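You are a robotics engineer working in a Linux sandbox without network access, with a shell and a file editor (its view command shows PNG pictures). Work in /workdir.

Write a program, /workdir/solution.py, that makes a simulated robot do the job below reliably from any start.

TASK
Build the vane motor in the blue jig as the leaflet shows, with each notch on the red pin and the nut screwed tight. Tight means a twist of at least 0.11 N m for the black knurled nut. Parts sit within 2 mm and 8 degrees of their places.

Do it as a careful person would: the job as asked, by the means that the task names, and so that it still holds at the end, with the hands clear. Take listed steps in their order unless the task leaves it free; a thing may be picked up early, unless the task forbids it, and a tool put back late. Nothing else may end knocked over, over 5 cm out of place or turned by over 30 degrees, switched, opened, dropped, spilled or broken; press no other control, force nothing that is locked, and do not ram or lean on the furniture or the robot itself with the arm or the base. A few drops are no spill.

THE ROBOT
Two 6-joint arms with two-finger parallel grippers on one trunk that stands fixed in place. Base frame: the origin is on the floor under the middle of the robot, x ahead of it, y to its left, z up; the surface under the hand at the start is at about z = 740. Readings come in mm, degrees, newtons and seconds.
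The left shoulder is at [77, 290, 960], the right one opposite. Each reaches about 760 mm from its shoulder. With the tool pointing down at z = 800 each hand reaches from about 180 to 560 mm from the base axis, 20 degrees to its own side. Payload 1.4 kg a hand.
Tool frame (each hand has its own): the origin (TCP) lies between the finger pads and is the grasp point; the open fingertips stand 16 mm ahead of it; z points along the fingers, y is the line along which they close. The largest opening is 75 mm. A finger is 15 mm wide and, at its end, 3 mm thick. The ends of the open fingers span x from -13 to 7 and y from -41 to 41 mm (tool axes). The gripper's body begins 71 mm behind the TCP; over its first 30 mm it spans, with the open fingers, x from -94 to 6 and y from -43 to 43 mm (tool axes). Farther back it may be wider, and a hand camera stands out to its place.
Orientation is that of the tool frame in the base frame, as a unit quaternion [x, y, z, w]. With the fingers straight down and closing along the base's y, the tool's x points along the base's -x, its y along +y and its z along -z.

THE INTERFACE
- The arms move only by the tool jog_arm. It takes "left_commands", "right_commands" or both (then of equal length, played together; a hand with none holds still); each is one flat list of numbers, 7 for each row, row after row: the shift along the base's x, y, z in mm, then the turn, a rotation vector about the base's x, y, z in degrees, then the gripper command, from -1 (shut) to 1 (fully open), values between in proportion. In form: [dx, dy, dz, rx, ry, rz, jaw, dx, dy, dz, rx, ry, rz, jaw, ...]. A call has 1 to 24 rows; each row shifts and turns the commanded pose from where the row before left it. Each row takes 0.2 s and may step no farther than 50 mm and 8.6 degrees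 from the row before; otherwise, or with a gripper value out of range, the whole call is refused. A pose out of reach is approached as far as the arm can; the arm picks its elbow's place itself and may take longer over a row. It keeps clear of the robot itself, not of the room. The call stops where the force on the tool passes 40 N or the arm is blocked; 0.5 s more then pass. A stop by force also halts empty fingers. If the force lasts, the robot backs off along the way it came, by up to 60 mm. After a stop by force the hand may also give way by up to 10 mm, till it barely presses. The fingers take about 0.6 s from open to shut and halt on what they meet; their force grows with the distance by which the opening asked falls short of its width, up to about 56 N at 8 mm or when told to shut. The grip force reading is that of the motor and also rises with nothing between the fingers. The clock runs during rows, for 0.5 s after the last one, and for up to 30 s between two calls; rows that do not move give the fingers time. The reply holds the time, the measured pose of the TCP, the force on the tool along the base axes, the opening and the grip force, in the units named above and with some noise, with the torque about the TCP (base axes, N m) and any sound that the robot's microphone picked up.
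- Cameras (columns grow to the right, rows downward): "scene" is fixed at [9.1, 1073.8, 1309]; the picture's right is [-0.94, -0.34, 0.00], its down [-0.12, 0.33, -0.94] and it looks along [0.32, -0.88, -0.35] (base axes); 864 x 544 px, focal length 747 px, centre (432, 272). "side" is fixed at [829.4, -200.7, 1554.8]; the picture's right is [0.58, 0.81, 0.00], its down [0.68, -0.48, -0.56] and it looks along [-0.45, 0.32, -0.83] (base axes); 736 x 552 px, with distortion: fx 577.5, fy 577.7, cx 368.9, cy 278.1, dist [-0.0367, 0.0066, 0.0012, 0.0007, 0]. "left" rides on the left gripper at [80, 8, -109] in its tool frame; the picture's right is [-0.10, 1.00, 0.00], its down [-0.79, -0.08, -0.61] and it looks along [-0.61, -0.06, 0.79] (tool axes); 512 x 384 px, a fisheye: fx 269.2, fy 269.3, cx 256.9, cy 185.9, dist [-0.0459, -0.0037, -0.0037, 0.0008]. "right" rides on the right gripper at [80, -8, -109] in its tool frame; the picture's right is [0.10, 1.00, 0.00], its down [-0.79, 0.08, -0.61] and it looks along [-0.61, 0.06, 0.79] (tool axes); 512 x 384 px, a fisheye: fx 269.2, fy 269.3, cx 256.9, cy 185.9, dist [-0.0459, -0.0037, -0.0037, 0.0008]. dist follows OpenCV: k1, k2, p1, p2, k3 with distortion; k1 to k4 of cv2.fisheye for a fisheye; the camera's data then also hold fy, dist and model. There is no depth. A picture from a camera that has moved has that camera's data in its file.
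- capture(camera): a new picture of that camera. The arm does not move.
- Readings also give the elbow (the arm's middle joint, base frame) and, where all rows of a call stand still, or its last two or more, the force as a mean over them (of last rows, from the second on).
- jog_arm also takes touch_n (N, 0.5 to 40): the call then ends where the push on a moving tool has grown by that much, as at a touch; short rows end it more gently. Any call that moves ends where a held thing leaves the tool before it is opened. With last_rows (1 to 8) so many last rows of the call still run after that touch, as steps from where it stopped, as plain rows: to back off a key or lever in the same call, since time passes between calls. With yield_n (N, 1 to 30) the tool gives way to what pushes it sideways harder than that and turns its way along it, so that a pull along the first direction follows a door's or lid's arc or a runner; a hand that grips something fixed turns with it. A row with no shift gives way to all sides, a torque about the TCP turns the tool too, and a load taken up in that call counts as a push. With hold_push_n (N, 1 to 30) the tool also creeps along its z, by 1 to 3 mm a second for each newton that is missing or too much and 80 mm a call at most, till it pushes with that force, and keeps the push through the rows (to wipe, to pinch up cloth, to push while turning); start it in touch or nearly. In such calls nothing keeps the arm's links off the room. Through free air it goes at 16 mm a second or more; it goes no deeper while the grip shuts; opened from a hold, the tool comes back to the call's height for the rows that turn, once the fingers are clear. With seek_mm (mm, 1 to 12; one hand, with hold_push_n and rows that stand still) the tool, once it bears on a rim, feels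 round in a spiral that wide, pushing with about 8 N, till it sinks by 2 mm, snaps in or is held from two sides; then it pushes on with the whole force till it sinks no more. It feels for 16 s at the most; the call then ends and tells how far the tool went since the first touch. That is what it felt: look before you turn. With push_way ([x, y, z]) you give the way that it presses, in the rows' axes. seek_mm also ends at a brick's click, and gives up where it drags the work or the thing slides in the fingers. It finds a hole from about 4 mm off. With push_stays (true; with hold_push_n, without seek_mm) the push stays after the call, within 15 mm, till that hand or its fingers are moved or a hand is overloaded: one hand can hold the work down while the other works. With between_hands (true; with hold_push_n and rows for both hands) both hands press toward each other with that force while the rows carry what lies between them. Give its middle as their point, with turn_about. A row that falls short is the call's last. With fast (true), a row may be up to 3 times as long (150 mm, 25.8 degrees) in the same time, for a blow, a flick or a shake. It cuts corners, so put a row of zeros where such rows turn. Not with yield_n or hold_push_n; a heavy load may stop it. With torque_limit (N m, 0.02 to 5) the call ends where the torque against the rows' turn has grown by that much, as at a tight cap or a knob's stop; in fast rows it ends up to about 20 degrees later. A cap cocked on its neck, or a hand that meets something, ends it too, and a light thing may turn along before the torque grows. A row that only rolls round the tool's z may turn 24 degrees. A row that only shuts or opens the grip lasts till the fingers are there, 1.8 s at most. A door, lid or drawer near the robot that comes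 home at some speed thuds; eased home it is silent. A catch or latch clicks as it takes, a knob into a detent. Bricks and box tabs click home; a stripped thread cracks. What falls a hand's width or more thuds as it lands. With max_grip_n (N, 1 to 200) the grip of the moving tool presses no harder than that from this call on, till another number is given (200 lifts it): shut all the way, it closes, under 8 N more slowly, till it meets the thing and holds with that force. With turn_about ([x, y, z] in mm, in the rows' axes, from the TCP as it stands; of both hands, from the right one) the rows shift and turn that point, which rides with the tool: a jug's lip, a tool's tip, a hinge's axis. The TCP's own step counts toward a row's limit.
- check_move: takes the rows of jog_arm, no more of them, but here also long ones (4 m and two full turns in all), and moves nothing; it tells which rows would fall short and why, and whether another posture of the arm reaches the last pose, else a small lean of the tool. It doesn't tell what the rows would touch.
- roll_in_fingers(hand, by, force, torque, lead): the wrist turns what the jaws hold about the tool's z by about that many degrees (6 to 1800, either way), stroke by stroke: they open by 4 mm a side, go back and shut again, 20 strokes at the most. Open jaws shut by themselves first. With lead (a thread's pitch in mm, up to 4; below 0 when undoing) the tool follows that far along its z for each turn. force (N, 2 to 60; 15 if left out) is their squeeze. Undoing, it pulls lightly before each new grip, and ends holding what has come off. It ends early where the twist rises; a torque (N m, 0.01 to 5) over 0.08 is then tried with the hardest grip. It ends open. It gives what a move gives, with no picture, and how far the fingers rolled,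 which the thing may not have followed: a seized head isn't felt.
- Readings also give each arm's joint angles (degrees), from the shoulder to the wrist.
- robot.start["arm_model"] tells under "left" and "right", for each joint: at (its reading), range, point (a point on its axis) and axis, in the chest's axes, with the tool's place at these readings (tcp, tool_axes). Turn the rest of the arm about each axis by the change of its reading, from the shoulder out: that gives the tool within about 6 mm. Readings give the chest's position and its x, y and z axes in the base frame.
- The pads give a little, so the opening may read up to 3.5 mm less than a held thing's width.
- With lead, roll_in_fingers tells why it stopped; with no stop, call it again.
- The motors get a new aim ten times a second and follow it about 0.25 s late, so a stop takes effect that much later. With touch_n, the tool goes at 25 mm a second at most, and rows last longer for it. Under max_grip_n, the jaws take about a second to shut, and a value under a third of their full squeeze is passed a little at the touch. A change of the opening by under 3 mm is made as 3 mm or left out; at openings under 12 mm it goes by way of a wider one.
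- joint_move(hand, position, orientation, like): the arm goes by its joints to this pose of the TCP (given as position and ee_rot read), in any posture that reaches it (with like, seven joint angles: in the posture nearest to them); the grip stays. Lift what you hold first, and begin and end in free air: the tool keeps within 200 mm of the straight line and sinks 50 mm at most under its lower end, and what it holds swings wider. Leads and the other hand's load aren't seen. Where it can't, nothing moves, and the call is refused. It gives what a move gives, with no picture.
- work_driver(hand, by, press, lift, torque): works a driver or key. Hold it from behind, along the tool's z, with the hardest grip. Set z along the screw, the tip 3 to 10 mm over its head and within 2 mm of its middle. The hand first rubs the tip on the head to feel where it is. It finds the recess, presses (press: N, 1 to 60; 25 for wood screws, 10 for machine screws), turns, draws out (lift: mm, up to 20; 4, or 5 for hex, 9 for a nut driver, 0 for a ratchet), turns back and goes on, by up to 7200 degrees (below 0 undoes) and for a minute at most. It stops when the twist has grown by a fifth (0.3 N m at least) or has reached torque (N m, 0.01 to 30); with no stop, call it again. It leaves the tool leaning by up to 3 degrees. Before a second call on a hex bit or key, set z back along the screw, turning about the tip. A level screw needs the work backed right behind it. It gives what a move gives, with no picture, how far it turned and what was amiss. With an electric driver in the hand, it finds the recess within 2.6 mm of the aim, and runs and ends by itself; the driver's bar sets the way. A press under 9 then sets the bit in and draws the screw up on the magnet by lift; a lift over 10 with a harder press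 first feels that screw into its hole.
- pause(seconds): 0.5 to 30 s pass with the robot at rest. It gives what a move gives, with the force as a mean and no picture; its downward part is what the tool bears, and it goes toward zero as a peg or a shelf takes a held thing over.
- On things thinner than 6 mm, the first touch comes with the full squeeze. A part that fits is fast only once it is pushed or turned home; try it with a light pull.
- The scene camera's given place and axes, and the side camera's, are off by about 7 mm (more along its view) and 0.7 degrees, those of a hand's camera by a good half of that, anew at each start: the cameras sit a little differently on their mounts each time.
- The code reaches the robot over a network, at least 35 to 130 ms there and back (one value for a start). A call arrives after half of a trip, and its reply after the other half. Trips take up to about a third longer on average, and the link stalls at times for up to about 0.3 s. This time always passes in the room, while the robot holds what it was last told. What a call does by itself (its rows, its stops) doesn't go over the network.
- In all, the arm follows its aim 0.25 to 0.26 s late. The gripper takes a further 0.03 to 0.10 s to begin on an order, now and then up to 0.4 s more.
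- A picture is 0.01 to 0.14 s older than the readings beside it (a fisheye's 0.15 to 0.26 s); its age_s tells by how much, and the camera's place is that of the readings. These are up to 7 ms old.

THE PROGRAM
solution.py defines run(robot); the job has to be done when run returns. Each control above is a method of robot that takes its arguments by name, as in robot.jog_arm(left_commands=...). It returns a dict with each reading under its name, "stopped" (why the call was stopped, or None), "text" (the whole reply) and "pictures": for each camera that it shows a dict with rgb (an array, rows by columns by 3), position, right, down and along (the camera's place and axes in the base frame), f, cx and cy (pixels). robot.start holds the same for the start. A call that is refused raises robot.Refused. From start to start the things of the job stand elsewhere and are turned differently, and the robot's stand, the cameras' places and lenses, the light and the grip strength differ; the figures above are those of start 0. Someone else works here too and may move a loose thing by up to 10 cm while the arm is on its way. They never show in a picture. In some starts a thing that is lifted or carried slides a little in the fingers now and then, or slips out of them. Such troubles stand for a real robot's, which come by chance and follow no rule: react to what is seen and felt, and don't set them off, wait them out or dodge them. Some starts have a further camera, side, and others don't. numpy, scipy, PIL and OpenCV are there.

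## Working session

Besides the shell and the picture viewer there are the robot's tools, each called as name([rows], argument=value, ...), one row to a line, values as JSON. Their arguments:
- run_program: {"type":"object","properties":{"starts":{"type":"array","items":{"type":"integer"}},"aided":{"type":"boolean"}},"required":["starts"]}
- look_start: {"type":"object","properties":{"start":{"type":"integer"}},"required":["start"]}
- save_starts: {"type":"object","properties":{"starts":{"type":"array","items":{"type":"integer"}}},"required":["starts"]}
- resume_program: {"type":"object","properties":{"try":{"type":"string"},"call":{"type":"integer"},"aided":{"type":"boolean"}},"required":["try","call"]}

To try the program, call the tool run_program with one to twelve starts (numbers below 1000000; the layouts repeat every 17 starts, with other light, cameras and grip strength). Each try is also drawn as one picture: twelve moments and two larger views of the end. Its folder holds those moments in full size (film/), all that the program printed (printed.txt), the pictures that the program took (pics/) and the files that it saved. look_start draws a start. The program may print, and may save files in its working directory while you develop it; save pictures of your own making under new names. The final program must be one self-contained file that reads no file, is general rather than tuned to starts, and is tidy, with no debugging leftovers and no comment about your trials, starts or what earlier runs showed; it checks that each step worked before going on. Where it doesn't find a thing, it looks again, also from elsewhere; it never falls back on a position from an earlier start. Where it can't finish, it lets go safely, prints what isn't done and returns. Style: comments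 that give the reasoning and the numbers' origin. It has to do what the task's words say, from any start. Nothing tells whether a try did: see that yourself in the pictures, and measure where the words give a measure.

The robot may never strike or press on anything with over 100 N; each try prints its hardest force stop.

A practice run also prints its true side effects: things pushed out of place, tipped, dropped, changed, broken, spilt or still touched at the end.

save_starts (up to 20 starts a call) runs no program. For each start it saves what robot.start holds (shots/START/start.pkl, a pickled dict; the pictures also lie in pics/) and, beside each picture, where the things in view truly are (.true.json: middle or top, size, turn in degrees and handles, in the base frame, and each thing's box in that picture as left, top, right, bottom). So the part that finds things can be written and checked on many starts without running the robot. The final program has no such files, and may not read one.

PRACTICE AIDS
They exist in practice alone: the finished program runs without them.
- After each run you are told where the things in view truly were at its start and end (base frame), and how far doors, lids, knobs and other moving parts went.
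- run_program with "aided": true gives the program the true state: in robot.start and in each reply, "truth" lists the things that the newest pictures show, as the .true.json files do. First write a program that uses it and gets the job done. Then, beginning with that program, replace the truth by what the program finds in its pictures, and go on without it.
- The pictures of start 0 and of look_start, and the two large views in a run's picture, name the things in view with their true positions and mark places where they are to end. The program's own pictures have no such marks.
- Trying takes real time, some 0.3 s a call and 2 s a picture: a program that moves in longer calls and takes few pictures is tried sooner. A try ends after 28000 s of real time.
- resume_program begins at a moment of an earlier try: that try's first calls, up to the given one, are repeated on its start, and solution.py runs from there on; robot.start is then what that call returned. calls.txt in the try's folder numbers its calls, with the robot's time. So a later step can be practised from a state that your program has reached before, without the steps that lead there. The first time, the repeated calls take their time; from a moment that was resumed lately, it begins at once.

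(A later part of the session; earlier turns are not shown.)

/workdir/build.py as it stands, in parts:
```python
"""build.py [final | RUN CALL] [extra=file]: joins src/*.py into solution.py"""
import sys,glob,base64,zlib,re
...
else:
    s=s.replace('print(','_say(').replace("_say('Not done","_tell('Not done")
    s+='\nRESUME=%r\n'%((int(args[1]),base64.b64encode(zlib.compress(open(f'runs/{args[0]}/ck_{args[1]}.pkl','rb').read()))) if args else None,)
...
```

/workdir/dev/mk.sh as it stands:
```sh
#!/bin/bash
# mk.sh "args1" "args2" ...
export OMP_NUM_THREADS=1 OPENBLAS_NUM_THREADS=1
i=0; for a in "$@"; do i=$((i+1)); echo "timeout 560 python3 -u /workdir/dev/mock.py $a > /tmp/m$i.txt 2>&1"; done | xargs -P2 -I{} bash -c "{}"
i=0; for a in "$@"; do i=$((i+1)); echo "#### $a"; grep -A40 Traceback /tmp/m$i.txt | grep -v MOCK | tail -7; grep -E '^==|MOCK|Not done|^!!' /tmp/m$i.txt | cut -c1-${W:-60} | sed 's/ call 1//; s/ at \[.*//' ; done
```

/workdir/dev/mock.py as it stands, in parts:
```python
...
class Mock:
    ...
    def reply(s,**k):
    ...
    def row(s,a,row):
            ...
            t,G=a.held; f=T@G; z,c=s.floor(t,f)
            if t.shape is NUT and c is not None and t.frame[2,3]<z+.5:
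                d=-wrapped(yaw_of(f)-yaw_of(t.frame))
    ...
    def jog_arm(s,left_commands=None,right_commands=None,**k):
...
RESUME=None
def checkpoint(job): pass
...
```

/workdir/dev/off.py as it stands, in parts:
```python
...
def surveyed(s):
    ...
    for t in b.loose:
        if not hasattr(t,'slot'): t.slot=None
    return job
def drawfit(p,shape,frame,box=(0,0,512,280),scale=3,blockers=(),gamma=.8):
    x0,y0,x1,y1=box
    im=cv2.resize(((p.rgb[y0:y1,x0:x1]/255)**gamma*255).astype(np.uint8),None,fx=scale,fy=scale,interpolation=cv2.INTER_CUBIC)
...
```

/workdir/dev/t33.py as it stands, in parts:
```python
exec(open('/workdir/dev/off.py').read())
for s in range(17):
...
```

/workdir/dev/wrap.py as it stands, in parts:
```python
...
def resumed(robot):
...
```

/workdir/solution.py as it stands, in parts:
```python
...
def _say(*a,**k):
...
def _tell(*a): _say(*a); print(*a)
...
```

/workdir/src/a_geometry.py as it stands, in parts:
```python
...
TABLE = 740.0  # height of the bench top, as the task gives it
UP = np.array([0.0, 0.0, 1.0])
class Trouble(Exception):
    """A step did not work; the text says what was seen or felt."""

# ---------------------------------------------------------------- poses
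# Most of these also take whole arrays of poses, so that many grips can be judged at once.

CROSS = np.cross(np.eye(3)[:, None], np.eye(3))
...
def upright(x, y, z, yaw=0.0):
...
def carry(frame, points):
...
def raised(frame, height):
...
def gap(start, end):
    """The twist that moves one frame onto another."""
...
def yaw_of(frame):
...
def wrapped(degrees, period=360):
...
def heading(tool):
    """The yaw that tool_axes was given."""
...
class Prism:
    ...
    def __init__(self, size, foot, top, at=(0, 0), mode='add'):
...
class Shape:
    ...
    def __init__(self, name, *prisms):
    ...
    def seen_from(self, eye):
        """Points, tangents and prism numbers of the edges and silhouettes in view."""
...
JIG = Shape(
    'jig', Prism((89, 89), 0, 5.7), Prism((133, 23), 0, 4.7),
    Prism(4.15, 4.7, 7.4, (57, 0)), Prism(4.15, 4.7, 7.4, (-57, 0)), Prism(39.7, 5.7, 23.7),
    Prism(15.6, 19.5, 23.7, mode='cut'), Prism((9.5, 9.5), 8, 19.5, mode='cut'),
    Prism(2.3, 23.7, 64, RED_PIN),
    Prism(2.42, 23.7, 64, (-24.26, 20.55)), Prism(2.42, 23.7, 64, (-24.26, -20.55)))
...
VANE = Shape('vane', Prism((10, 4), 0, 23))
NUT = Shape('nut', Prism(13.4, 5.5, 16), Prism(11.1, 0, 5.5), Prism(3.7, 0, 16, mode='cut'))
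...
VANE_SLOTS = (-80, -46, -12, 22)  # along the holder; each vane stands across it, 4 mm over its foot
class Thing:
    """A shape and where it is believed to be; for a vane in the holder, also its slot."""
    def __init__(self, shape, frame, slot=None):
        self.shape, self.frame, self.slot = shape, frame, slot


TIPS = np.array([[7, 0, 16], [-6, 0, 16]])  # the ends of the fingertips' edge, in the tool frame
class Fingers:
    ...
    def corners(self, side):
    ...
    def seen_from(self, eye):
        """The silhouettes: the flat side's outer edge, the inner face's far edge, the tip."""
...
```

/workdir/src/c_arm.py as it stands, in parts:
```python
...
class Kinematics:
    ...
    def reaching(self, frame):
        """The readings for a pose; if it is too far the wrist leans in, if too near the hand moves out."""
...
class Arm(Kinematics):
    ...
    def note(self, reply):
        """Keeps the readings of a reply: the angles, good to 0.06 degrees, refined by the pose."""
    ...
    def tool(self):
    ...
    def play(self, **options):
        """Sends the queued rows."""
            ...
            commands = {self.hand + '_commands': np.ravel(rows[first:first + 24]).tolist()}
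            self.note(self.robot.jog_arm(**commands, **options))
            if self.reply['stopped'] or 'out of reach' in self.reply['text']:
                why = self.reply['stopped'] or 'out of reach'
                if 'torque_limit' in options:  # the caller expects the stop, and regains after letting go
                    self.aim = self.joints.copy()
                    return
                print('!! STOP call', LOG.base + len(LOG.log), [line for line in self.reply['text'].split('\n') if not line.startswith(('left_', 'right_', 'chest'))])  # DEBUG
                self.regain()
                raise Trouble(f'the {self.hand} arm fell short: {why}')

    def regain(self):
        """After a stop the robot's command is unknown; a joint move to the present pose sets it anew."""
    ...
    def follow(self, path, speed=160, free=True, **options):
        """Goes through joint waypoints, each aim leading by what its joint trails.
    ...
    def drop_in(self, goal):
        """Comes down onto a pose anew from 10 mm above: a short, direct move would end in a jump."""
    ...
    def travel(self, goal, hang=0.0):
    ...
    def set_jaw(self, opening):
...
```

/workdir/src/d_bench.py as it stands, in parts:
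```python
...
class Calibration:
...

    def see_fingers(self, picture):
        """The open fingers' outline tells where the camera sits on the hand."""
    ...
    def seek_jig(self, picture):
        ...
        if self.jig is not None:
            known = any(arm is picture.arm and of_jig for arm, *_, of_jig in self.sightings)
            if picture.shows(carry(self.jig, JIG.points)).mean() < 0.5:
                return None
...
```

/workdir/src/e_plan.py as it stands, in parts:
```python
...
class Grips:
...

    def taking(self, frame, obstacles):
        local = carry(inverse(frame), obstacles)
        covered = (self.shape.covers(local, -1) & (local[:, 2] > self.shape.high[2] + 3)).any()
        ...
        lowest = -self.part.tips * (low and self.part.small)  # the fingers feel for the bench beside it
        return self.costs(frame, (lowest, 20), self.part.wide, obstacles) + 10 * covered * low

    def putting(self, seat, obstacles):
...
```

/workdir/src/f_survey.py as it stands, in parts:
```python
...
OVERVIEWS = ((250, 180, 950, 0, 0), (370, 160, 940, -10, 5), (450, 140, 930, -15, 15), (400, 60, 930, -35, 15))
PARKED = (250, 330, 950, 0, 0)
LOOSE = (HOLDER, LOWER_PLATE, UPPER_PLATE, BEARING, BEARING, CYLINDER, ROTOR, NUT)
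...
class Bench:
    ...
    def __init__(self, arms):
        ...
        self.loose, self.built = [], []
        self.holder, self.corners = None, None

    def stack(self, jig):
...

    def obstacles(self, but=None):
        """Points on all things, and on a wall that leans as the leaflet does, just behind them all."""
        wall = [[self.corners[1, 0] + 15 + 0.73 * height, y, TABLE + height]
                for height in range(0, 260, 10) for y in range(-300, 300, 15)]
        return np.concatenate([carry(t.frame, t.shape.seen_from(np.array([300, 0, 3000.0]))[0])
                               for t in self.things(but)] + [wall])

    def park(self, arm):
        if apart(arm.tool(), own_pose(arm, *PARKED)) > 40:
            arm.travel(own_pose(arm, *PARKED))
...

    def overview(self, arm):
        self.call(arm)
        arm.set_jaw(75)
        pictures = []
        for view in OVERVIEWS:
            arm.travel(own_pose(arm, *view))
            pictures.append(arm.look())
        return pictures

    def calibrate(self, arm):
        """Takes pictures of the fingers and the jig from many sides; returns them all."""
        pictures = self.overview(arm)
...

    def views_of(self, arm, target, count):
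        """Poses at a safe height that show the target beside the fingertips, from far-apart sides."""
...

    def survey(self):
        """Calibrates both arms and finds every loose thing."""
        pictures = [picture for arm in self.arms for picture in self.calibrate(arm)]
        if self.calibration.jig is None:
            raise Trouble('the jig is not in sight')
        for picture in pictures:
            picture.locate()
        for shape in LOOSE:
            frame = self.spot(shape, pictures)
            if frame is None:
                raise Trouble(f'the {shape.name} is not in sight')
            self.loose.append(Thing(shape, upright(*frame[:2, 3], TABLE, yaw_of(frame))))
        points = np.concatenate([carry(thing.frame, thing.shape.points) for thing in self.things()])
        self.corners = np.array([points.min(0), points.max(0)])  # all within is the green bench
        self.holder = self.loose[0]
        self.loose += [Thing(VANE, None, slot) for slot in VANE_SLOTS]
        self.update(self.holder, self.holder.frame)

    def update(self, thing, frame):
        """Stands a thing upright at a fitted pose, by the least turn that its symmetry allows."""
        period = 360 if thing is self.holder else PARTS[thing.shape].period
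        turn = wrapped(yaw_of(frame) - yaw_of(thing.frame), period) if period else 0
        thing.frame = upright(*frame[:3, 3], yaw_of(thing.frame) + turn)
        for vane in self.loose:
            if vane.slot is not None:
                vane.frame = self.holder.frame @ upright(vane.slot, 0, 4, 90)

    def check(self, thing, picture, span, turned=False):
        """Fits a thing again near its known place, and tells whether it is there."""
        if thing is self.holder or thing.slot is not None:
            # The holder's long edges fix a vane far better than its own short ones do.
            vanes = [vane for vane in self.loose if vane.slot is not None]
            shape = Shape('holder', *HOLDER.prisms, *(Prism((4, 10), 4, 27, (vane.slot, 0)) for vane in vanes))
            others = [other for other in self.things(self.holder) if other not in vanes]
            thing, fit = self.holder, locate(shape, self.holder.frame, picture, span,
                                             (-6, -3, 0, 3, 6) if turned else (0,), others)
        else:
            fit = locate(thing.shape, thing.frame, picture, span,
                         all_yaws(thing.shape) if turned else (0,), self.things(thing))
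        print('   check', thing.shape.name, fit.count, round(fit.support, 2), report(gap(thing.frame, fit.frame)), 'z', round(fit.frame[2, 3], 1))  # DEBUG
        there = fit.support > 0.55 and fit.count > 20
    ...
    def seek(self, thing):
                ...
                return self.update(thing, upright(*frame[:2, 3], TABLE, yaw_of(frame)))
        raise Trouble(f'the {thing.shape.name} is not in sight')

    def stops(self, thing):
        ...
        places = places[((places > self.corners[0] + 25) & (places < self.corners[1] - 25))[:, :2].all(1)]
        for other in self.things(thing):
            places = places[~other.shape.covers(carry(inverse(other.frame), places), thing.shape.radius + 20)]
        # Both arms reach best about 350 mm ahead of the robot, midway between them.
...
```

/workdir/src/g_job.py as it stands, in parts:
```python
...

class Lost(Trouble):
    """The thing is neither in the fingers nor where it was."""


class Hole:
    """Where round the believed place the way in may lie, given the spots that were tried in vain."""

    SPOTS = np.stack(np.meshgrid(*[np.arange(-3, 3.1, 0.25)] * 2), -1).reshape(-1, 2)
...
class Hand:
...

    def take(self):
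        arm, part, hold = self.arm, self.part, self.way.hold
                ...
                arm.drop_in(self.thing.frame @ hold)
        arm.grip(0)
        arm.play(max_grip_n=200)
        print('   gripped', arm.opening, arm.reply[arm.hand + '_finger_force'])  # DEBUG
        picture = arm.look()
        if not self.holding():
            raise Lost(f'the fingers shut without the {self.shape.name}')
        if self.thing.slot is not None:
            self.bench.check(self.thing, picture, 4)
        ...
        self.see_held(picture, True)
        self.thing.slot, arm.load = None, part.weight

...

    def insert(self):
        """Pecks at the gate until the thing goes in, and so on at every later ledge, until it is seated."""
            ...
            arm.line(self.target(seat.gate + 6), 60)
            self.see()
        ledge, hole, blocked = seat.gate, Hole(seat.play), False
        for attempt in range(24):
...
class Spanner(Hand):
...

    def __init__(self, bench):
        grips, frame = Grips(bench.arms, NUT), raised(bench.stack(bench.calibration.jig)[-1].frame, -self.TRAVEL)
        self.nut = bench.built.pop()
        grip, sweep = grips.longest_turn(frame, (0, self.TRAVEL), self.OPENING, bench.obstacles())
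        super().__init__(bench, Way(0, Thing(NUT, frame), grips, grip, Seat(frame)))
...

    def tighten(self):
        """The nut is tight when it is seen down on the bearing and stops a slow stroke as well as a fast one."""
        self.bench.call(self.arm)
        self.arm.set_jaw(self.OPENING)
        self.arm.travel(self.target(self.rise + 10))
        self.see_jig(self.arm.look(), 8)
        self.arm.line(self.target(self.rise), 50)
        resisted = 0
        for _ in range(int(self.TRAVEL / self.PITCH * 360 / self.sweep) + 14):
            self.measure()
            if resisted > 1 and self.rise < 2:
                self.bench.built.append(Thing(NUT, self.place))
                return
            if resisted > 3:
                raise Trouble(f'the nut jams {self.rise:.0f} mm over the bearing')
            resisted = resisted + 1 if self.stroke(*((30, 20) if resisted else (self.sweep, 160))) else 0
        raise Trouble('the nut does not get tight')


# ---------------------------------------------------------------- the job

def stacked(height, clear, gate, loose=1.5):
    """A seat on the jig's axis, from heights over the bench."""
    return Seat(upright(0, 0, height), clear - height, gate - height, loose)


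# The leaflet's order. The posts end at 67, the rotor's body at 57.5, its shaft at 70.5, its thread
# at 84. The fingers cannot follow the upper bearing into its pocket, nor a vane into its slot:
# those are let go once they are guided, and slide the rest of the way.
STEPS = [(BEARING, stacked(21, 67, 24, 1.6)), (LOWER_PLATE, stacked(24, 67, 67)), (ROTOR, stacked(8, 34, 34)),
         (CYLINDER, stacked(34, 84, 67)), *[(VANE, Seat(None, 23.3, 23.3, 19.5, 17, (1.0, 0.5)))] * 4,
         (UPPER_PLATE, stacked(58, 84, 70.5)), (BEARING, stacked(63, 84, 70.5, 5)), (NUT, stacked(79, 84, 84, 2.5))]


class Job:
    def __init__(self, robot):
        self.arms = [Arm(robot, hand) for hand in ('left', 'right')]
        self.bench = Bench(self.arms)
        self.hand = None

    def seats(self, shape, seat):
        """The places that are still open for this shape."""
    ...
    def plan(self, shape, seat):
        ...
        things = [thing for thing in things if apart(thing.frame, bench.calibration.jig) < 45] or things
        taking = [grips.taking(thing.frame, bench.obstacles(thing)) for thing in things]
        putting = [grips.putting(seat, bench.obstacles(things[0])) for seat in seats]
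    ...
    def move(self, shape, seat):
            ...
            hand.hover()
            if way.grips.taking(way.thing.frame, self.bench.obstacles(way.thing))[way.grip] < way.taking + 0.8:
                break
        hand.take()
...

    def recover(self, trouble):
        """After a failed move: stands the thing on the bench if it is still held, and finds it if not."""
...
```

```bash
cd /workdir && python3 - <<'E'
import re
def sub(path, old, new, count=1):
    s=open(path).read()
    assert s.count(old)>=1, (path, old[:60])
    assert count!=1 or s.count(old)==1, (path, old[:60], s.count(old))
    open(path,'w').write(s.replace(old,new))

sub('src/a_geometry.py','''        self.shape, self.frame, self.slot = shape, frame, slot
''','''        self.shape, self.frame, self.slot = shape, frame, slot
        self.balked = []  # the headings of grips that have failed on it
''')

sub('src/c_arm.py','''            self.note(self.robot.jog_arm(**commands, **options))
''','''            try:
                self.note(self.robot.jog_arm(**commands, **options))
            except self.robot.Refused as refusal:
                self.regain()
                raise Trouble(f'the {self.hand} arm refused a move: {refusal}')
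''')

sub('src/d_bench.py','''    def see_fingers(self, picture):''','''    def views_of_jig(self, arm):
        return sum(seer is arm and of_jig for seer, *_, of_jig in self.sightings)

    def see_fingers(self, picture):''')
sub('src/d_bench.py','''            known = any(arm is picture.arm and of_jig for arm, *_, of_jig in self.sightings)
''','''            known = self.views_of_jig(picture.arm) > 0
''')

sub('src/e_plan.py','''    def taking(self, frame, obstacles):
''','''    def taking(self, frame, obstacles, balked=()):
        """The costs of taking the thing; the fingers should not come down where they have failed before."""
''')
sub('src/e_plan.py','''        return self.costs(frame, (lowest, 20), self.part.wide, obstacles) + 10 * covered * low
''','''        again = sum(np.abs(wrapped(heading(frame @ self.holds) - yaw, 180)) < 30 for yaw in balked)
        return self.costs(frame, (lowest, 20), self.part.wide, obstacles) + 10 * covered * low + 4 * again
''')

p='src/f_survey.py'
sub(p,'''PARKED = (''','''FURTHER_VIEWS = ((300, 280, 900, 40, 0), (400, 250, 900, 30, 15), (380, -20, 900, -50, 30), (300, 40, 900, -60, 0))
PARKED = (''')
sub(p,'''        self.holder, self.corners = None, None
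''','''        self.holder = None
        self.corners = None  # of the stretch of bench that things have been seen on
        self.edge = None     # the y at which the brown table begins
''')
s=open(p).read()
a=s.index('    def obstacles(self'); b=s.index('    def park(self')
s=s[:a]+'''    def obstacles(self, but=None):
        """Points on all things, on the brown table, and on a wall that leans as the leaflet does."""
        (near, _, _), (far, _, _) = self.corners
        wall = [[far + 15 + 0.73 * height, y, TABLE + height] for height in range(0, 260, 10) for y in range(-300, 300, 15)]
        table = [[x, self.edge + y * y, TABLE + 20] for x in np.arange(near - 60, far + 60, 5) for y in range(12)]
        return np.concatenate([carry(t.frame, t.shape.seen_from(np.array([300, 0, 3000.0]))[0])
                               for t in self.things(but)] + [wall, table])

'''+s[b:]
a=s.index('    def overview(self'); b=s.index('    def views_of(self')
s=s[:a]+'''    def tour(self, arm, views):
        """Takes a picture from each of these poses."""
        self.call(arm)
        arm.set_jaw(75)
        pictures = []
        for view in views:
            arm.travel(view)
            pictures.append(arm.look())
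        return pictures

    def calibrate(self, arm, views):
        """Takes pictures of the bench, and then of the jig from many sides; returns them all."""
        pictures = self.tour(arm, [own_pose(arm, *view) for view in views])
        for picture in pictures:
            self.calibration.see_fingers(picture)
        for picture in pictures[::-1]:
            self.calibration.seek_jig(picture)
        if self.calibration.jig is not None:
            for view in self.views_of(arm, raised(self.calibration.jig, 20), 4):
                pictures += self.tour(arm, [view])
                self.calibration.seek_jig(pictures[-1])
        return pictures

'''+s[b:]
a=s.index('    def survey(self'); b=s.index('    def update(self')
s=s[:a]+'''    def survey(self):
        """Calibrates both arms and finds every loose thing, if need be with a second round of pictures."""
        if self.holder: return  # DEBUG
        pictures = []
        for views in (OVERVIEWS, FURTHER_VIEWS):
            pictures += [picture for arm in self.arms for picture in self.calibrate(arm, views)]
            missing = self.take_stock(pictures)
            if missing is None:
                return
        raise Trouble(f'the {missing.name} is not in sight')

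    def take_stock(self, pictures):
        """Notes where everything lies; returns the first shape that is not found."""
        print('  jig views', [self.calibration.views_of_jig(arm) for arm in self.arms])  # DEBUG
        if min(self.calibration.views_of_jig(arm) for arm in self.arms) < 3:
            return JIG
        for picture in pictures:
            picture.locate()
        self.loose = []
        for shape in LOOSE:
            frame = self.spot(shape, pictures)
            if frame is None:
                return shape
            self.loose.append(Thing(shape, upright(*frame[:2, 3], TABLE, yaw_of(frame))))
        self.corners = np.tile(self.calibration.jig[:3, 3], (2, 1))
        self.widen(self.things())
        self.edge = self.brown_table(pictures)
        self.holder = self.loose[0]
        self.loose += [Thing(VANE, None, slot) for slot in VANE_SLOTS]
        self.update(self.holder, self.holder.frame)
        return None

    def widen(self, things):
        points = np.concatenate([self.corners, *(carry(thing.frame, thing.shape.points) for thing in things)])
        self.corners = np.array([points.min(0), points.max(0)])

    def brown_table(self, pictures):
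        """A table 20 mm higher adjoins the bench on the left. Unless seen, it counts as touching the parts."""
        depth = (GRID[:, 0, 0] > self.corners[0, 0]) & (GRID[:, 0, 0] < self.corners[1, 0])
        brown = seen = 0
        for view in (Map(picture, 0) for picture in pictures):
            brown = brown + ((view.warm > 0.2) * view.weight)[depth].sum(0)
            seen = seen + view.weight[depth].sum(0)
        line = GRID[0, :, 1]
        return min(line[(brown > 0.7 * seen) & (line > self.corners[1, 1] - 20)], default=self.corners[1, 1])

'''+s[b:]
a=s.index('        pictures = []\n        for near, arm in'); b=s.index('        raise Trouble(f\'the {thing.shape.name} is not in sight')
s=s[:a]+'''        pictures = []
        for views, arm in itertools.product((None, OVERVIEWS, FURTHER_VIEWS), arms):
            pictures += self.tour(arm, [own_pose(arm, *v) for v in views] if views else self.views_of(arm, thing.frame, 3))
            frame = self.spot(thing.shape, pictures, thing) if pictures else None
            if frame is not None:
                self.update(thing, upright(*frame[:2, 3], TABLE, yaw_of(frame)))
                return self.widen([thing])
'''+s[b:]
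open(p,'w').write(s)
sub(p,'''        for other in self.things(thing):
            places''','''        places = places[places[:, 1] < self.edge - thing.shape.radius - 20]
        for other in self.things(thing):
            places''')

p='src/g_job.py'
s=open(p).read()
a=s.index('    def take(self'); b=s.index('        arm.grip(0)\n        arm.play(max_grip_n=200)')
s=s[:a]+'''    def close_in(self):
        """Brings the open fingers round the thing, until they stand well for the grip.

        The fingers centre the thing between them, and the picture tells where it sits along
        them. But a thin part needs the right height, and a vane needs the right corner.
        """
        arm, part, goal = self.arm, self.part, self.thing.frame @ self.way.hold
        allowed = np.array([1.2, 2.5, 3.0] if self.shape is VANE else [2.0, 2.5, 1.2 if part.top - part.tips < 8 else 2.5])
        for attempt in range(7):
            miss = gap(goal, arm.tool())
            along = miss[:3] @ upright(0, 0, 0, heading(arm.tool()))[:3, :3] + 1.5 * UP * (self.shape is VANE)
            print('   at', along.round(1), report(miss)[3:])  # DEBUG
            if (np.abs(along) < allowed * (1 + attempt / 5)).all():
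                return
            if attempt > 0 and along[2] > 6:
                break
            if np.abs(along[:2]).max() < 4 and abs(along[2]) < allowed[2]:
                arm.peck(goal, TIPS.mean(0), 0, False)
            else:
                arm.drop_in(goal)
        self.thing.balked.append(heading(goal))
        raise Trouble(f'the fingers do not get round the {self.shape.name}')

    def take(self):
        arm, part, hold = self.arm, self.part, self.way.hold
        arm.set_jaw(part.wide)
        arm.travel(raised(self.thing.frame @ hold, part.top - part.tips + 6))
        if not self.bench.check(self.thing, arm.look(), 10):
            raise Lost(f'the {self.shape.name} is not where it was')
        if part.small and self.thing.frame[2, 3] < TABLE + 10:
            self.feel_bench()
            arm.drop_in(self.thing.frame @ hold)
        else:
            arm.line(self.thing.frame @ hold, 50)
        self.close_in()
'''+s[b:]
s=s.replace('''        if not self.holding():
            raise Lost(f'the fingers shut without''','''        if not self.holding():
            self.thing.balked.append(heading(picture.tool))
            raise Lost(f'the fingers shut without''')
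s=s.replace('self.thing.slot, arm.load = None, part.weight','self.thing.slot, self.thing.balked, arm.load = None, [], part.weight')
a=s.index('    def insert(self'); b=s.index('            self.see()\n            # The fingers may be')
s=s[:a]+'''    def approach(self):
        """Looks from well over the jig, and comes down to the gate; the aim is set right before anything is near."""
        arm, seat = self.arm, self.seat
        arm.travel(self.target(seat.clear + 16), self.part.tips)
        self.see(8)
        arm.follow([arm.reaching(self.target(rise)) for rise in sorted({seat.gate + 5, seat.clear + 5})[::-1]], 60)
        self.see()

    def press(self, ledge):
        """Follows the thing down for as long as it sinks, and returns the height at which it stops."""
        while max(0.5, self.seat.aim + 2.5) < (rise := self.miss()[2]) < ledge - 1:
            ledge = rise
            self.arm.line(self.target(max(rise - 14, self.seat.aim)), 40, False)
            print('  lower', report(self.miss()), self.arm.reply[self.arm.hand + '_ft_force'])  # DEBUG
        return rise

    def insert(self):
        """Pecks at the gate until the thing goes in, and so on at every later ledge, until it is seated."""
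        arm, seat = self.arm, self.seat
        self.approach()
        ledge, hole, blocked = seat.gate, Hole(seat.play), False
        for attempt in range(24):
            miss, spot = self.miss(), hole.likeliest()
            askew = np.hypot(*(miss[:2] - spot)) > 3.5 or np.degrees(np.hypot(*miss[3:5])) > (3 if self.shape is VANE else 1.5) + attempt / 8
            print('  over', round(ledge, 1), report(miss), spot, 'askew' * int(askew), 'high' * int(miss[2] > seat.gate + 11))  # DEBUG
            if miss[2] > seat.gate + 11:  # it has come down on the end of the thread
                self.approach()
                continue
            if askew:
                arm.drop_in(self.target(ledge + 4, spot))
            else:
                lift = blocked or miss[2] < ledge + 1.5
                arm.peck(self.target(ledge, spot), self.held[:3, 3], min(8, ledge - seat.aim), lift)
                print('  peck', report(self.miss()), arm.reply[arm.hand + '_ft_force'])  # DEBUG
                if (rise := self.press(ledge)) < ledge - 2.5:
                    ledge, hole = rise, Hole(seat.play)
            blocked = not askew
'''+s[b:]
s=s.replace('''        self.nut = bench.built.pop()
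''','')
s=s.replace('''        grips, frame = Grips(bench.arms, NUT), raised(bench.stack(bench.calibration.jig)[-1].frame, -self.TRAVEL)
        grip, sweep = grips.longest_turn(frame, (0, self.TRAVEL), self.OPENING, bench.obstacles())
''','''        grips, frame = Grips(bench.arms, NUT), raised(bench.calibration.jig @ nut.frame, -self.TRAVEL)
        grip, sweep = grips.longest_turn(frame, (0, self.TRAVEL), self.OPENING, bench.obstacles())
''').replace('''    def __init__(self, bench):
        grips''','''    def __init__(self, bench, nut):
        grips''').replace('''                self.bench.built.append(Thing(NUT, self.place))
''','')
s=s.replace('''        self.hand = None

    def seats''','''        self.hand, self.failures = None, 0
        self.nut = None  # once it sits on the thread

    def seats''')
s=s.replace('taking = [grips.taking(thing.frame, bench.obstacles(thing)) for thing in things]','taking = [grips.taking(thing.frame, bench.obstacles(thing), thing.balked) for thing in things]')
s=s.replace('''            if way.grips.taking(way.thing.frame, self.bench.obstacles(way.thing))[way.grip] < way.taking + 0.8:
''','''            costs = way.grips.taking(way.thing.frame, self.bench.obstacles(way.thing), way.thing.balked)
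            if costs[way.grip] < way.taking + 0.8:
''')
a=s.index('    def recover(self')
s=s[:a]+'''    def tighten(self):
        self.hand = Spanner(self.bench, self.nut)
        self.hand.tighten()

    def free_hand(self):
        """Takes the working hand up, and stands what it still holds on the bench."""
        hand = self.hand
        if self.nut or not hand.holding():
            hand.arm.load = 0
            if hand.arm.jaw == -1:
                hand.arm.grip(hand.part.ajar)
            hand.arm.line(raised(hand.arm.tool(), 30), 60, False)
        else:
            hand.put_aside()

    def attempt(self, step, *arguments):
        """Tries one step and tells whether it worked. If not, things are put right for another try."""
        checkpoint(self)  # DEBUG
        self.hand = None
        try:
            step(*arguments)
            return True
        except Trouble as trouble:
            self.failures += 1
            if self.hand is None or self.failures > 8:
                raise
            print('!!', trouble)
            self.free_hand()
            if isinstance(trouble, Lost) and not self.nut:
                self.bench.seek(self.hand.thing)
            return False

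    def build(self):
        self.bench.survey()
        while len(self.bench.built) < len(STEPS):
            if self.nut: break  # DEBUG
            self.attempt(self.move, *STEPS[len(self.bench.built)])
        if self.nut: self.bench.built.append(self.nut)  # DEBUG
        self.nut = self.bench.built.pop()
        while not self.attempt(self.tighten):
            pass
        self.hand = None

    def left_to_do(self):
        parts = [] if self.nut else [shape.name for shape, _ in STEPS[len(self.bench.built):]]
        return ', '.join([f'fit the {name}' for name in parts] + ['tighten the nut'])

    def withdraw(self):
        """Stands down whatever is still held, and takes both hands away from the work."""
        if self.hand is not None:
            self.free_hand()
        for arm in self.arms:
            self.bench.park(arm)


def run(robot):
    job = Job(robot) if not RESUME else resumed(robot)
    try:
        job.build()
    except Trouble as trouble:
        print(f'Not done: {job.left_to_do()}. Stopped because {trouble}.')
    try:
        job.withdraw()
    except Trouble as trouble:
        print(f'Not done: take the hands away. Stopped because {trouble}.')
'''
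s=s.replace('''class Lost(Trouble):
    """The thing is neither in the fingers nor where it was."""


''','')
open(p,'w').write(s)
sub('src/a_geometry.py','''

# ---------------------------------------------------------------- poses''','''

class Lost(Trouble):
    """The thing is neither in the fingers nor where it was."""


# ---------------------------------------------------------------- poses''')
sub('src/c_arm.py','''                raise Trouble(f'the {self.hand} arm fell short: {why}')''','''                raise (Lost if 'left the tool' in why else Trouble)(f'the {self.hand} arm fell short: {why}')''')
s=open('build.py').read().replace('''replace("_say('Not done","_tell('Not done")''','''replace("_say(f'Not done","_tell(f'Not done")''')
open('build.py','w').write(s)
E
grep -n "edge" dev/off.py | head -3; sed -i "s/    for t in b.loose:\n        if not hasattr/XX/" dev/off.py
python3 - <<'E'
s=open('/workdir/dev/off.py').read()
s=s.replace("        if not hasattr(t,'slot'): t.slot=None\n","        if not hasattr(t,'slot'): t.slot=None\n        t.balked=[]\n    b.edge=b.calibration.jig[1,3]+178; job.nut=None; job.failures=0\n")
open('/workdir/dev/off.py','w').write(s)
E
grep -c "jig view" runs/01[56]*/trace.txt | head -20; grep -h "jig view" runs/01[56]*/trace.txt | grep -c None; dev/mk.sh "10" "16 slip=plate"
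```

```text
20:        P=usable_edges(sh,fr,p,bl[0] if bl else ())[0]
68:    P,T,S=usable_edges(shape,frame,p,blockers); px,n,_=p.across(carry(frame,P),T@frame[:3,:3].T); off,st=p.nearest_edges(px,n,3)
runs/015_start102/trace.txt:8
runs/015_start103/trace.txt:8
runs/015_start104/trace.txt:8
runs/015_start105/trace.txt:8
runs/015_start106/trace.txt:8
runs/015_start107/trace.txt:8
runs/015_start108/trace.txt:8
runs/015_start109/trace.txt:8
runs/015_start110/trace.txt:8
runs/016_start111/trace.txt:8
runs/016_start112/trace.txt:8
runs/016_start113/trace.txt:8
runs/016_start114/trace.txt:7
runs/016_start115/trace.txt:8
runs/016_start116/trace.txt:8
runs/016_start117/trace.txt:8
runs/016_start118/trace.txt:8
1
#### 10
== bearing left (36, 4.0) cost 3.5
== lower plate left (-8, 0.33333333333333337) cost 2.
== rotor right (16, 2.333333333333333) cost 2.2
== cylinder right (24, 3.0) cost 2.5
== vane right (30, -5) cost 4.1
== vane left (24, -5) cost 4.3
== vane left (24, -3) cost 5.5
== vane right (24, 6) cost 5.5
== upper plate left (0, 1.0) cost 6.3
== upper plate right (-8, 0.33333333333333337) cost 1
== bearing right (24, 3.0) cost 2.3
== nut right (-8, 0.33333333333333337) cost 1.4
== spanner right (36, 4.0) cost 0 sweep 144
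!! the nut does not get tight
== spanner right (36, 4.0) cost 0 sweep 144
!! the nut does not get tight
== spanner right (36, 4.0) cost 0 sweep 144
!! the nut does not get tight
== spanner right (36, 4.0) cost 0 sweep 144
MOCK hit nut
!! the nut does not get tight
== spanner right (36, 4.0) cost 0 sweep 144
!! the nut does not get tight
== spanner right (36, 4.0) cost 0 sweep 144
!! the nut does not get tight
== spanner right (36, 4.0) cost 0 sweep 144
!! the nut does not get tight
== spanner right (36, 4.0) cost 0 sweep 144
!! the nut does not get tight
== spanner right (36, 4.0) cost 0 sweep 144
Not done: tighten the nut. Stopped because the nut does not 
MOCK calls 1692 clock 4056 cpu 241 screw 638 [('bearing', [0
#### 16 slip=plate
== bearing left (0, 1.0) cost 0.1
== bearing left (0, 1.0) cost 0.1
== lower plate left (0, 1.0) cost 0.1
MOCK slipped [283.29 241.53 740.  ]
!! the lower plate is not in the fingers
== lower plate left (0, 1.0) cost 0.1
== rotor left (0, 1.0) cost 0.7
== cylinder left (8, 1.6666666666666665) cost 0.7 at 
== vane left (0, 3) cost 0.9
== vane left (0, 3) cost 0.9
== vane left (0, 3) cost 1.3
== vane left (24, -5) cost 4.3
== upper plate left (0, 1.0) cost 0.1
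== bearing left (0, 1.0) cost 0.1
== nut left (0, 1.0) cost 0.1
== spanner left (0, 1.0) cost 0 sweep 200
!! the nut does not get tight
== spanner left (0, 1.0) cost 0 sweep 200
!! the nut does not get tight
== spanner left (0, 1.0) cost 0 sweep 200
MOCK calls 804 clock 1669 cpu 131 screw 2304 [('bearing', [0
```

```bash
cd /workdir && grep -A14 -m1 "== spanner" /tmp/m2.txt | cut -c1-170; echo; grep -A8 -m1 "== spanner" /tmp/m1.txt | cut -c1-170; grep -B1 -A16 -m1 "== bearing" /tmp/m2.txt | cut -c1-140
```

```text
== spanner call 1 left (0, 1.0) cost 0 sweep 200
   jig 411 0.87 [-0.2  0.2  0.2  0.2  0.1 -0. ] tilt 0.24
   jig 405 0.86 [ 0.1 -0.2 -0.  -0.1 -0.   0.2] tilt 0.09
  nut 105 0.95 8.0 hand [ 0.4 -0.2  8.   0.  -0.2 -0.1] []
   stroke 200 [ -0.   -0.2   7.9  -0.1   0.4 160. ] [0, 0, 0] 0 25.5 40 None
   jig 405 0.86 [ 0.   0.1  0.   0.  -0.  -0. ] tilt 0.11
  nut 104 0.94 7.7 hand [ 0.4 -0.2  7.2 -0.  -0.1 -0. ] []
   stroke 200 [ -0.1  -0.2   7.1  -0.    0.3 160. ] [0, 0, 0] 0 25.5 40 None
   jig 404 0.87 [-0.1  0.   0.1  0.   0.  -0. ] tilt 0.13
  nut 104 0.95 7.8 hand [ 0.3 -0.1  6.9 -0.1 -0.1 -0. ] []
   stroke 200 [  0.1  -0.3   6.7  -0.1   0.2 160. ] [0, 0, 0] 0 25.5 40 None
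   jig 405 0.88 [ 0.1 -0.  -0.1 -0.  -0.  -0. ] tilt 0.09
  nut 104 0.95 7.6 hand [ 0.2 -0.1  7.1 -0.  -0.1  0. ] []
   stroke 200 [  0.   -0.2   6.8  -0.1   0.2 160. ] [0, 0, 0] 0 25.5 40 None
   jig 404 0.87 [-0.   0.  -0.1  0.   0.   0.1] tilt 0.1

== spanner call 1 right (36, 4.0) cost 0 sweep 144
   jig 415 0.97 [ 0.5  0.1 -0.2  0.  -0.1 -0.1] tilt 0.14
   jig 460 0.96 [-0.1 -0.1  0.1  0.   0.   0. ] tilt 0.1
  nut 116 0.8 7.8 hand [ 0.2  0.3  7.9 -0.   0.   0. ] []
   stroke 144 [   0.2    0.     7.7    0.2   -0.1 -144. ] [0, 0, 0] 0 25.5 40 None
   jig 460 0.97 [ 0.   0.  -0.1 -0.  -0.   0. ] tilt 0.11
  nut 114 0.84 7.8 hand [ 0.1 -0.1  7.4 -0.  -0.  -0. ] []
   stroke 144 [   0.4    0.3    7.2    0.2   -0.  -144. ] [0, 0, 0] 0 25.5 40 None
   jig 460 0.98 [-0. -0.  0.  0.  0. -0.] tilt 0.11
    nut [373.  209.5] 0.1 [(np.float64(0.24), 0), (np.float64(0.43), 0)] -0.06
== bearing call 1 left (0, 1.0) cost 0.1 at [475.  75.] to [384. 155. 761.] yaws [-72, 83]
   check holder 380 0.97 [-0.1 -0.5 -0.7  0.4  0.1  0.2] z 739.3
   check cylinder 156 0.96 [ 0.6  0.4 -0.2  0.1  0.4 -1.1] z 739.8
   check bearing 222 0.93 [ 0.1 -2.  -1.5  0.   0.  -0. ] z 738.5
== bearing call 1 left (0, 1.0) cost 0.1 at [475.  73.] to [384. 155. 761.] yaws [-78, 83]
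   check holder 348 0.97 [ 0.  -0.1  0.1  0.2  0.1  0.1] z 739.4
   check cylinder 117 0.96 [-0.1  0.   0.4  0.2  0.4 -0.3] z 740.2
   check bearing 223 0.92 [-0.  -0.2 -0.7 -0.   0.  -0. ] z 737.8
   check bearing 191 0.97 [-0.2  0.6  1.2  0.   0.  -0. ] z 739.0
   at [ 0.2 -0.2 -0.1] [ 0.  0. -0.]
   gripped 26.7 56
   held 171 0.97 [ 0.  -0.  -0.   0.1  0.1 -0.1] total [ 0.2 -0.  -0.1  0.1  0.1 -0.1] anew
   held 171 0.97 [-0.  -0.  -0.   0.1 -0.  -0. ] total [ 0.2 -0.  -0.2  0.2  0.  -0.1] 
   jig 559 0.93 [-0.1  0.   0.1 -0.   0.1  0. ] tilt 0.13
   held 171 0.97 [-0.  -0.  -0.   0.1 -0.1 -0. ] total [ 0.2 -0.  -0.1  0.2 -0.  -0.1] 
   jig 572 0.93 [-0.   0.  -0.1 -0.  -0.  -0. ] tilt 0.11
  over 3 [ 0.1 -0.1  8.  -0.2 -0.  -0.1] [0. 0.]  
```

```bash
cd /workdir && python3 - <<'E'
p='src/g_job.py'
s=open(p).read()
def r(a,b):
    global s
    assert s.count(a)==1,a
    s=s.replace(a,b)
r('''    def __init__(self, bench, nut):
        grips, frame = Grips(bench.arms, NUT), raised(bench.calibration.jig @ nut.frame, -self.TRAVEL)
''','''    def __init__(self, bench):
        grips, frame = Grips(bench.arms, NUT), raised(bench.calibration.jig @ bench.built.pop().frame, -self.TRAVEL)
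''')
r('''        self.hand, self.failures = None, 0
        self.nut = None  # once it sits on the thread
''','''        self.hand, self.spanner, self.failures = None, None, 0
''')
r('''        self.hand = Spanner(self.bench, self.nut)
''','''        self.hand = self.spanner
''')
r("if self.nut or not hand.holding():","if hand is self.spanner or not hand.holding():")
r("isinstance(trouble, Lost) and not self.nut:","isinstance(trouble, Lost) and self.hand is not self.spanner:")
r('''        while len(self.bench.built) < len(STEPS):
            if self.nut: break  # DEBUG
''','''        while len(self.bench.built) < len(STEPS):
            if self.spanner: break  # DEBUG
''')
r('''        if self.nut: self.bench.built.append(self.nut)  # DEBUG
        self.nut = self.bench.built.pop()
''','''        if self.spanner: self.bench.built.append(Thing(NUT, raised(self.spanner.place, 8)))  # DEBUG
        self.spanner = Spanner(self.bench)
''')
r("parts = [] if self.nut else","parts = [] if self.spanner else")
open(p,'w').write(s)
E
sed -i 's/job.nut=None/job.spanner=None/' dev/off.py; sed -i 's/t.frame\[2,3\]<z+.5:/t.frame[2,3]<z+3:/' dev/mock.py; dev/mk.sh "2" "13 move=cylinder" | cut -c1-70 | grep -v "== vane"; python3 build.py
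```

```text
#### 2
== bearing right (8, 1.6666666666666665) cost 1.0 at 
== lower plate left (30, 3.5) cost 3.4
== rotor right (0, 1.0) cost 0.6
== cylinder left (30, 3.5) cost 7.2
== cylinder right (8, 1.6666666666666665) cost 1.3 at
== upper plate left (36, 4.0) cost 8.6
== upper plate right (0, 1.0) cost 0.1
== bearing right (24, 3.0) cost 2.7
== nut right (0, 1.0) cost 0.1
== spanner right (8, 1.6666666666666665) cost 0 sweep
MOCK calls 401 clock 673 cpu 102 screw 2304 [('bearing', [0.
#### 13 move=cylinder
== bearing left (0, 1.0) cost 0.1
MOCK moved [365.51  88.23 740.  ]
== lower plate left (0, 1.0) cost 0.1
== rotor left (0, 1.0) cost 0.1
== cylinder left (0, 1.0) cost 0.1
!! the cylinder is not where it was
== cylinder left (0, 1.0) cost 0.1
== upper plate left (0, 1.0) cost 3.2
== upper plate left (0, 1.0) cost 0.1
== bearing left (8, 1.6666666666666665) cost 1.2
== nut left (8, 1.6666666666666665) cost 0.9
== spanner left (0, 1.0) cost 0 sweep 200
!! the nut does not get tight
!! the nut does not get tight
!! the nut does not get tight
!! the nut does not get tight
MOCK calls 1099 clock 2396 cpu 164 screw 2304 [('bearing', [
```

```bash
cd /workdir && grep -A200 -m1 "== spanner" /tmp/m2.txt | grep -v "jig" | sed -n '22,50p' | cut -c1-130
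```

```text
  nut 103 0.94 7.4 hand [ 0.2  0.1  6.9 -0.   0.   0.1] []
   stroke 200 [ -0.3  -0.1   6.8   0.2  -0.1 160.1] [0, 0, 0] 0 25.5 40 None
  nut 103 0.95 7.3 hand [-0.2 -0.1  6.6 -0.   0.1 -0. ] []
   stroke 200 [ -0.1   0.    6.6   0.2  -0.  160.1] [0, 0, 0] 0 25.5 40 None
  nut 103 0.94 7.3 hand [-0.2 -0.2  6.6  0.   0.  -0. ] []
   stroke 200 [ -0.1   0.1   6.5   0.1  -0.1 160. ] [0, 0, 0] 0 25.5 40 None
  nut 103 0.94 7.2 hand [ 0.2  0.1  6.6 -0.1  0.1  0.1] []
   stroke 200 [ -0.1  -0.    6.5   0.2  -0.  160.1] [0, 0, 0] 0 25.5 40 None
  nut 103 0.95 7.2 hand [-0.5 -0.2  6.4  0.  -0.  -0.1] []
   stroke 200 [  0.2   0.3   6.4   0.   -0.2 160. ] [0, 0, 0] 0 25.5 40 None
  nut 103 0.94 7.2 hand [ 0.1  0.1  6.5  0.1 -0.1  0. ] []
   stroke 200 [ -0.4  -0.1   6.5  -0.   -0.2 160. ] [0, 0, 0] 0 25.5 40 None
  nut 103 0.94 7.2 hand [ 0.3  0.1  6.6  0.1 -0.1 -0. ] []
   stroke 200 [ -0.5  -0.3   6.6   0.   -0.2 160. ] [0, 0, 0] 0 25.5 40 None
  nut 103 0.94 7.1 hand [ 0.2  0.1  6.5  0.1 -0.1  0. ] []
   stroke 200 [ -0.5  -0.2   6.4   0.   -0.2 160. ] [0, 0, 0] 0 25.5 40 None
  nut 103 0.94 7.0 hand [ 0.2  0.2  6.5  0.  -0.1 -0. ] []
   stroke 200 [ -0.5  -0.2   6.5   0.   -0.2 160. ] [0, 0, 0] 0 25.5 40 None
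  nut 103 0.95 6.9 hand [ 0.3  0.2  6.4  0.  -0.  -0. ] []
   stroke 200 [ -0.5  -0.2   6.3   0.1  -0.2 160. ] [0, 0, 0] 0 25.5 40 None
  nut 103 0.94 6.9 hand [ 0.1  0.1  6.3  0.1 -0.1  0. ] []
   stroke 200 [ -0.4  -0.2   6.2  -0.   -0.2 160. ] [0, 0, 0] 0 25.5 40 None
  nut 103 0.95 6.9 hand [ 0.3  0.2  6.3  0.  -0.  -0. ] []
   stroke 200 [ -0.5  -0.1   6.2   0.1  -0.2 160. ] [0, 0, 0] 0 25.5 40 None
  nut 103 0.95 6.7 hand [ 0.1  0.1  6.2 -0.1  0.1  0.1] []
   stroke 200 [ -0.3  -0.    6.1   0.2  -0.1 160. ] [0, 0, 0] 0 25.5 40 None
  nut 103 0.94 6.7 hand [-0.2 -0.2  6.  -0.   0.  -0. ] []
   stroke 200 [  0.1   0.1   5.9   0.1  -0.1 160.1] [0, 0, 0] 0 25.5 40 None
  nut 103 0.95 6.5 hand [-0.1  0.   5.9 -0.1  0.1  0. ] []
```

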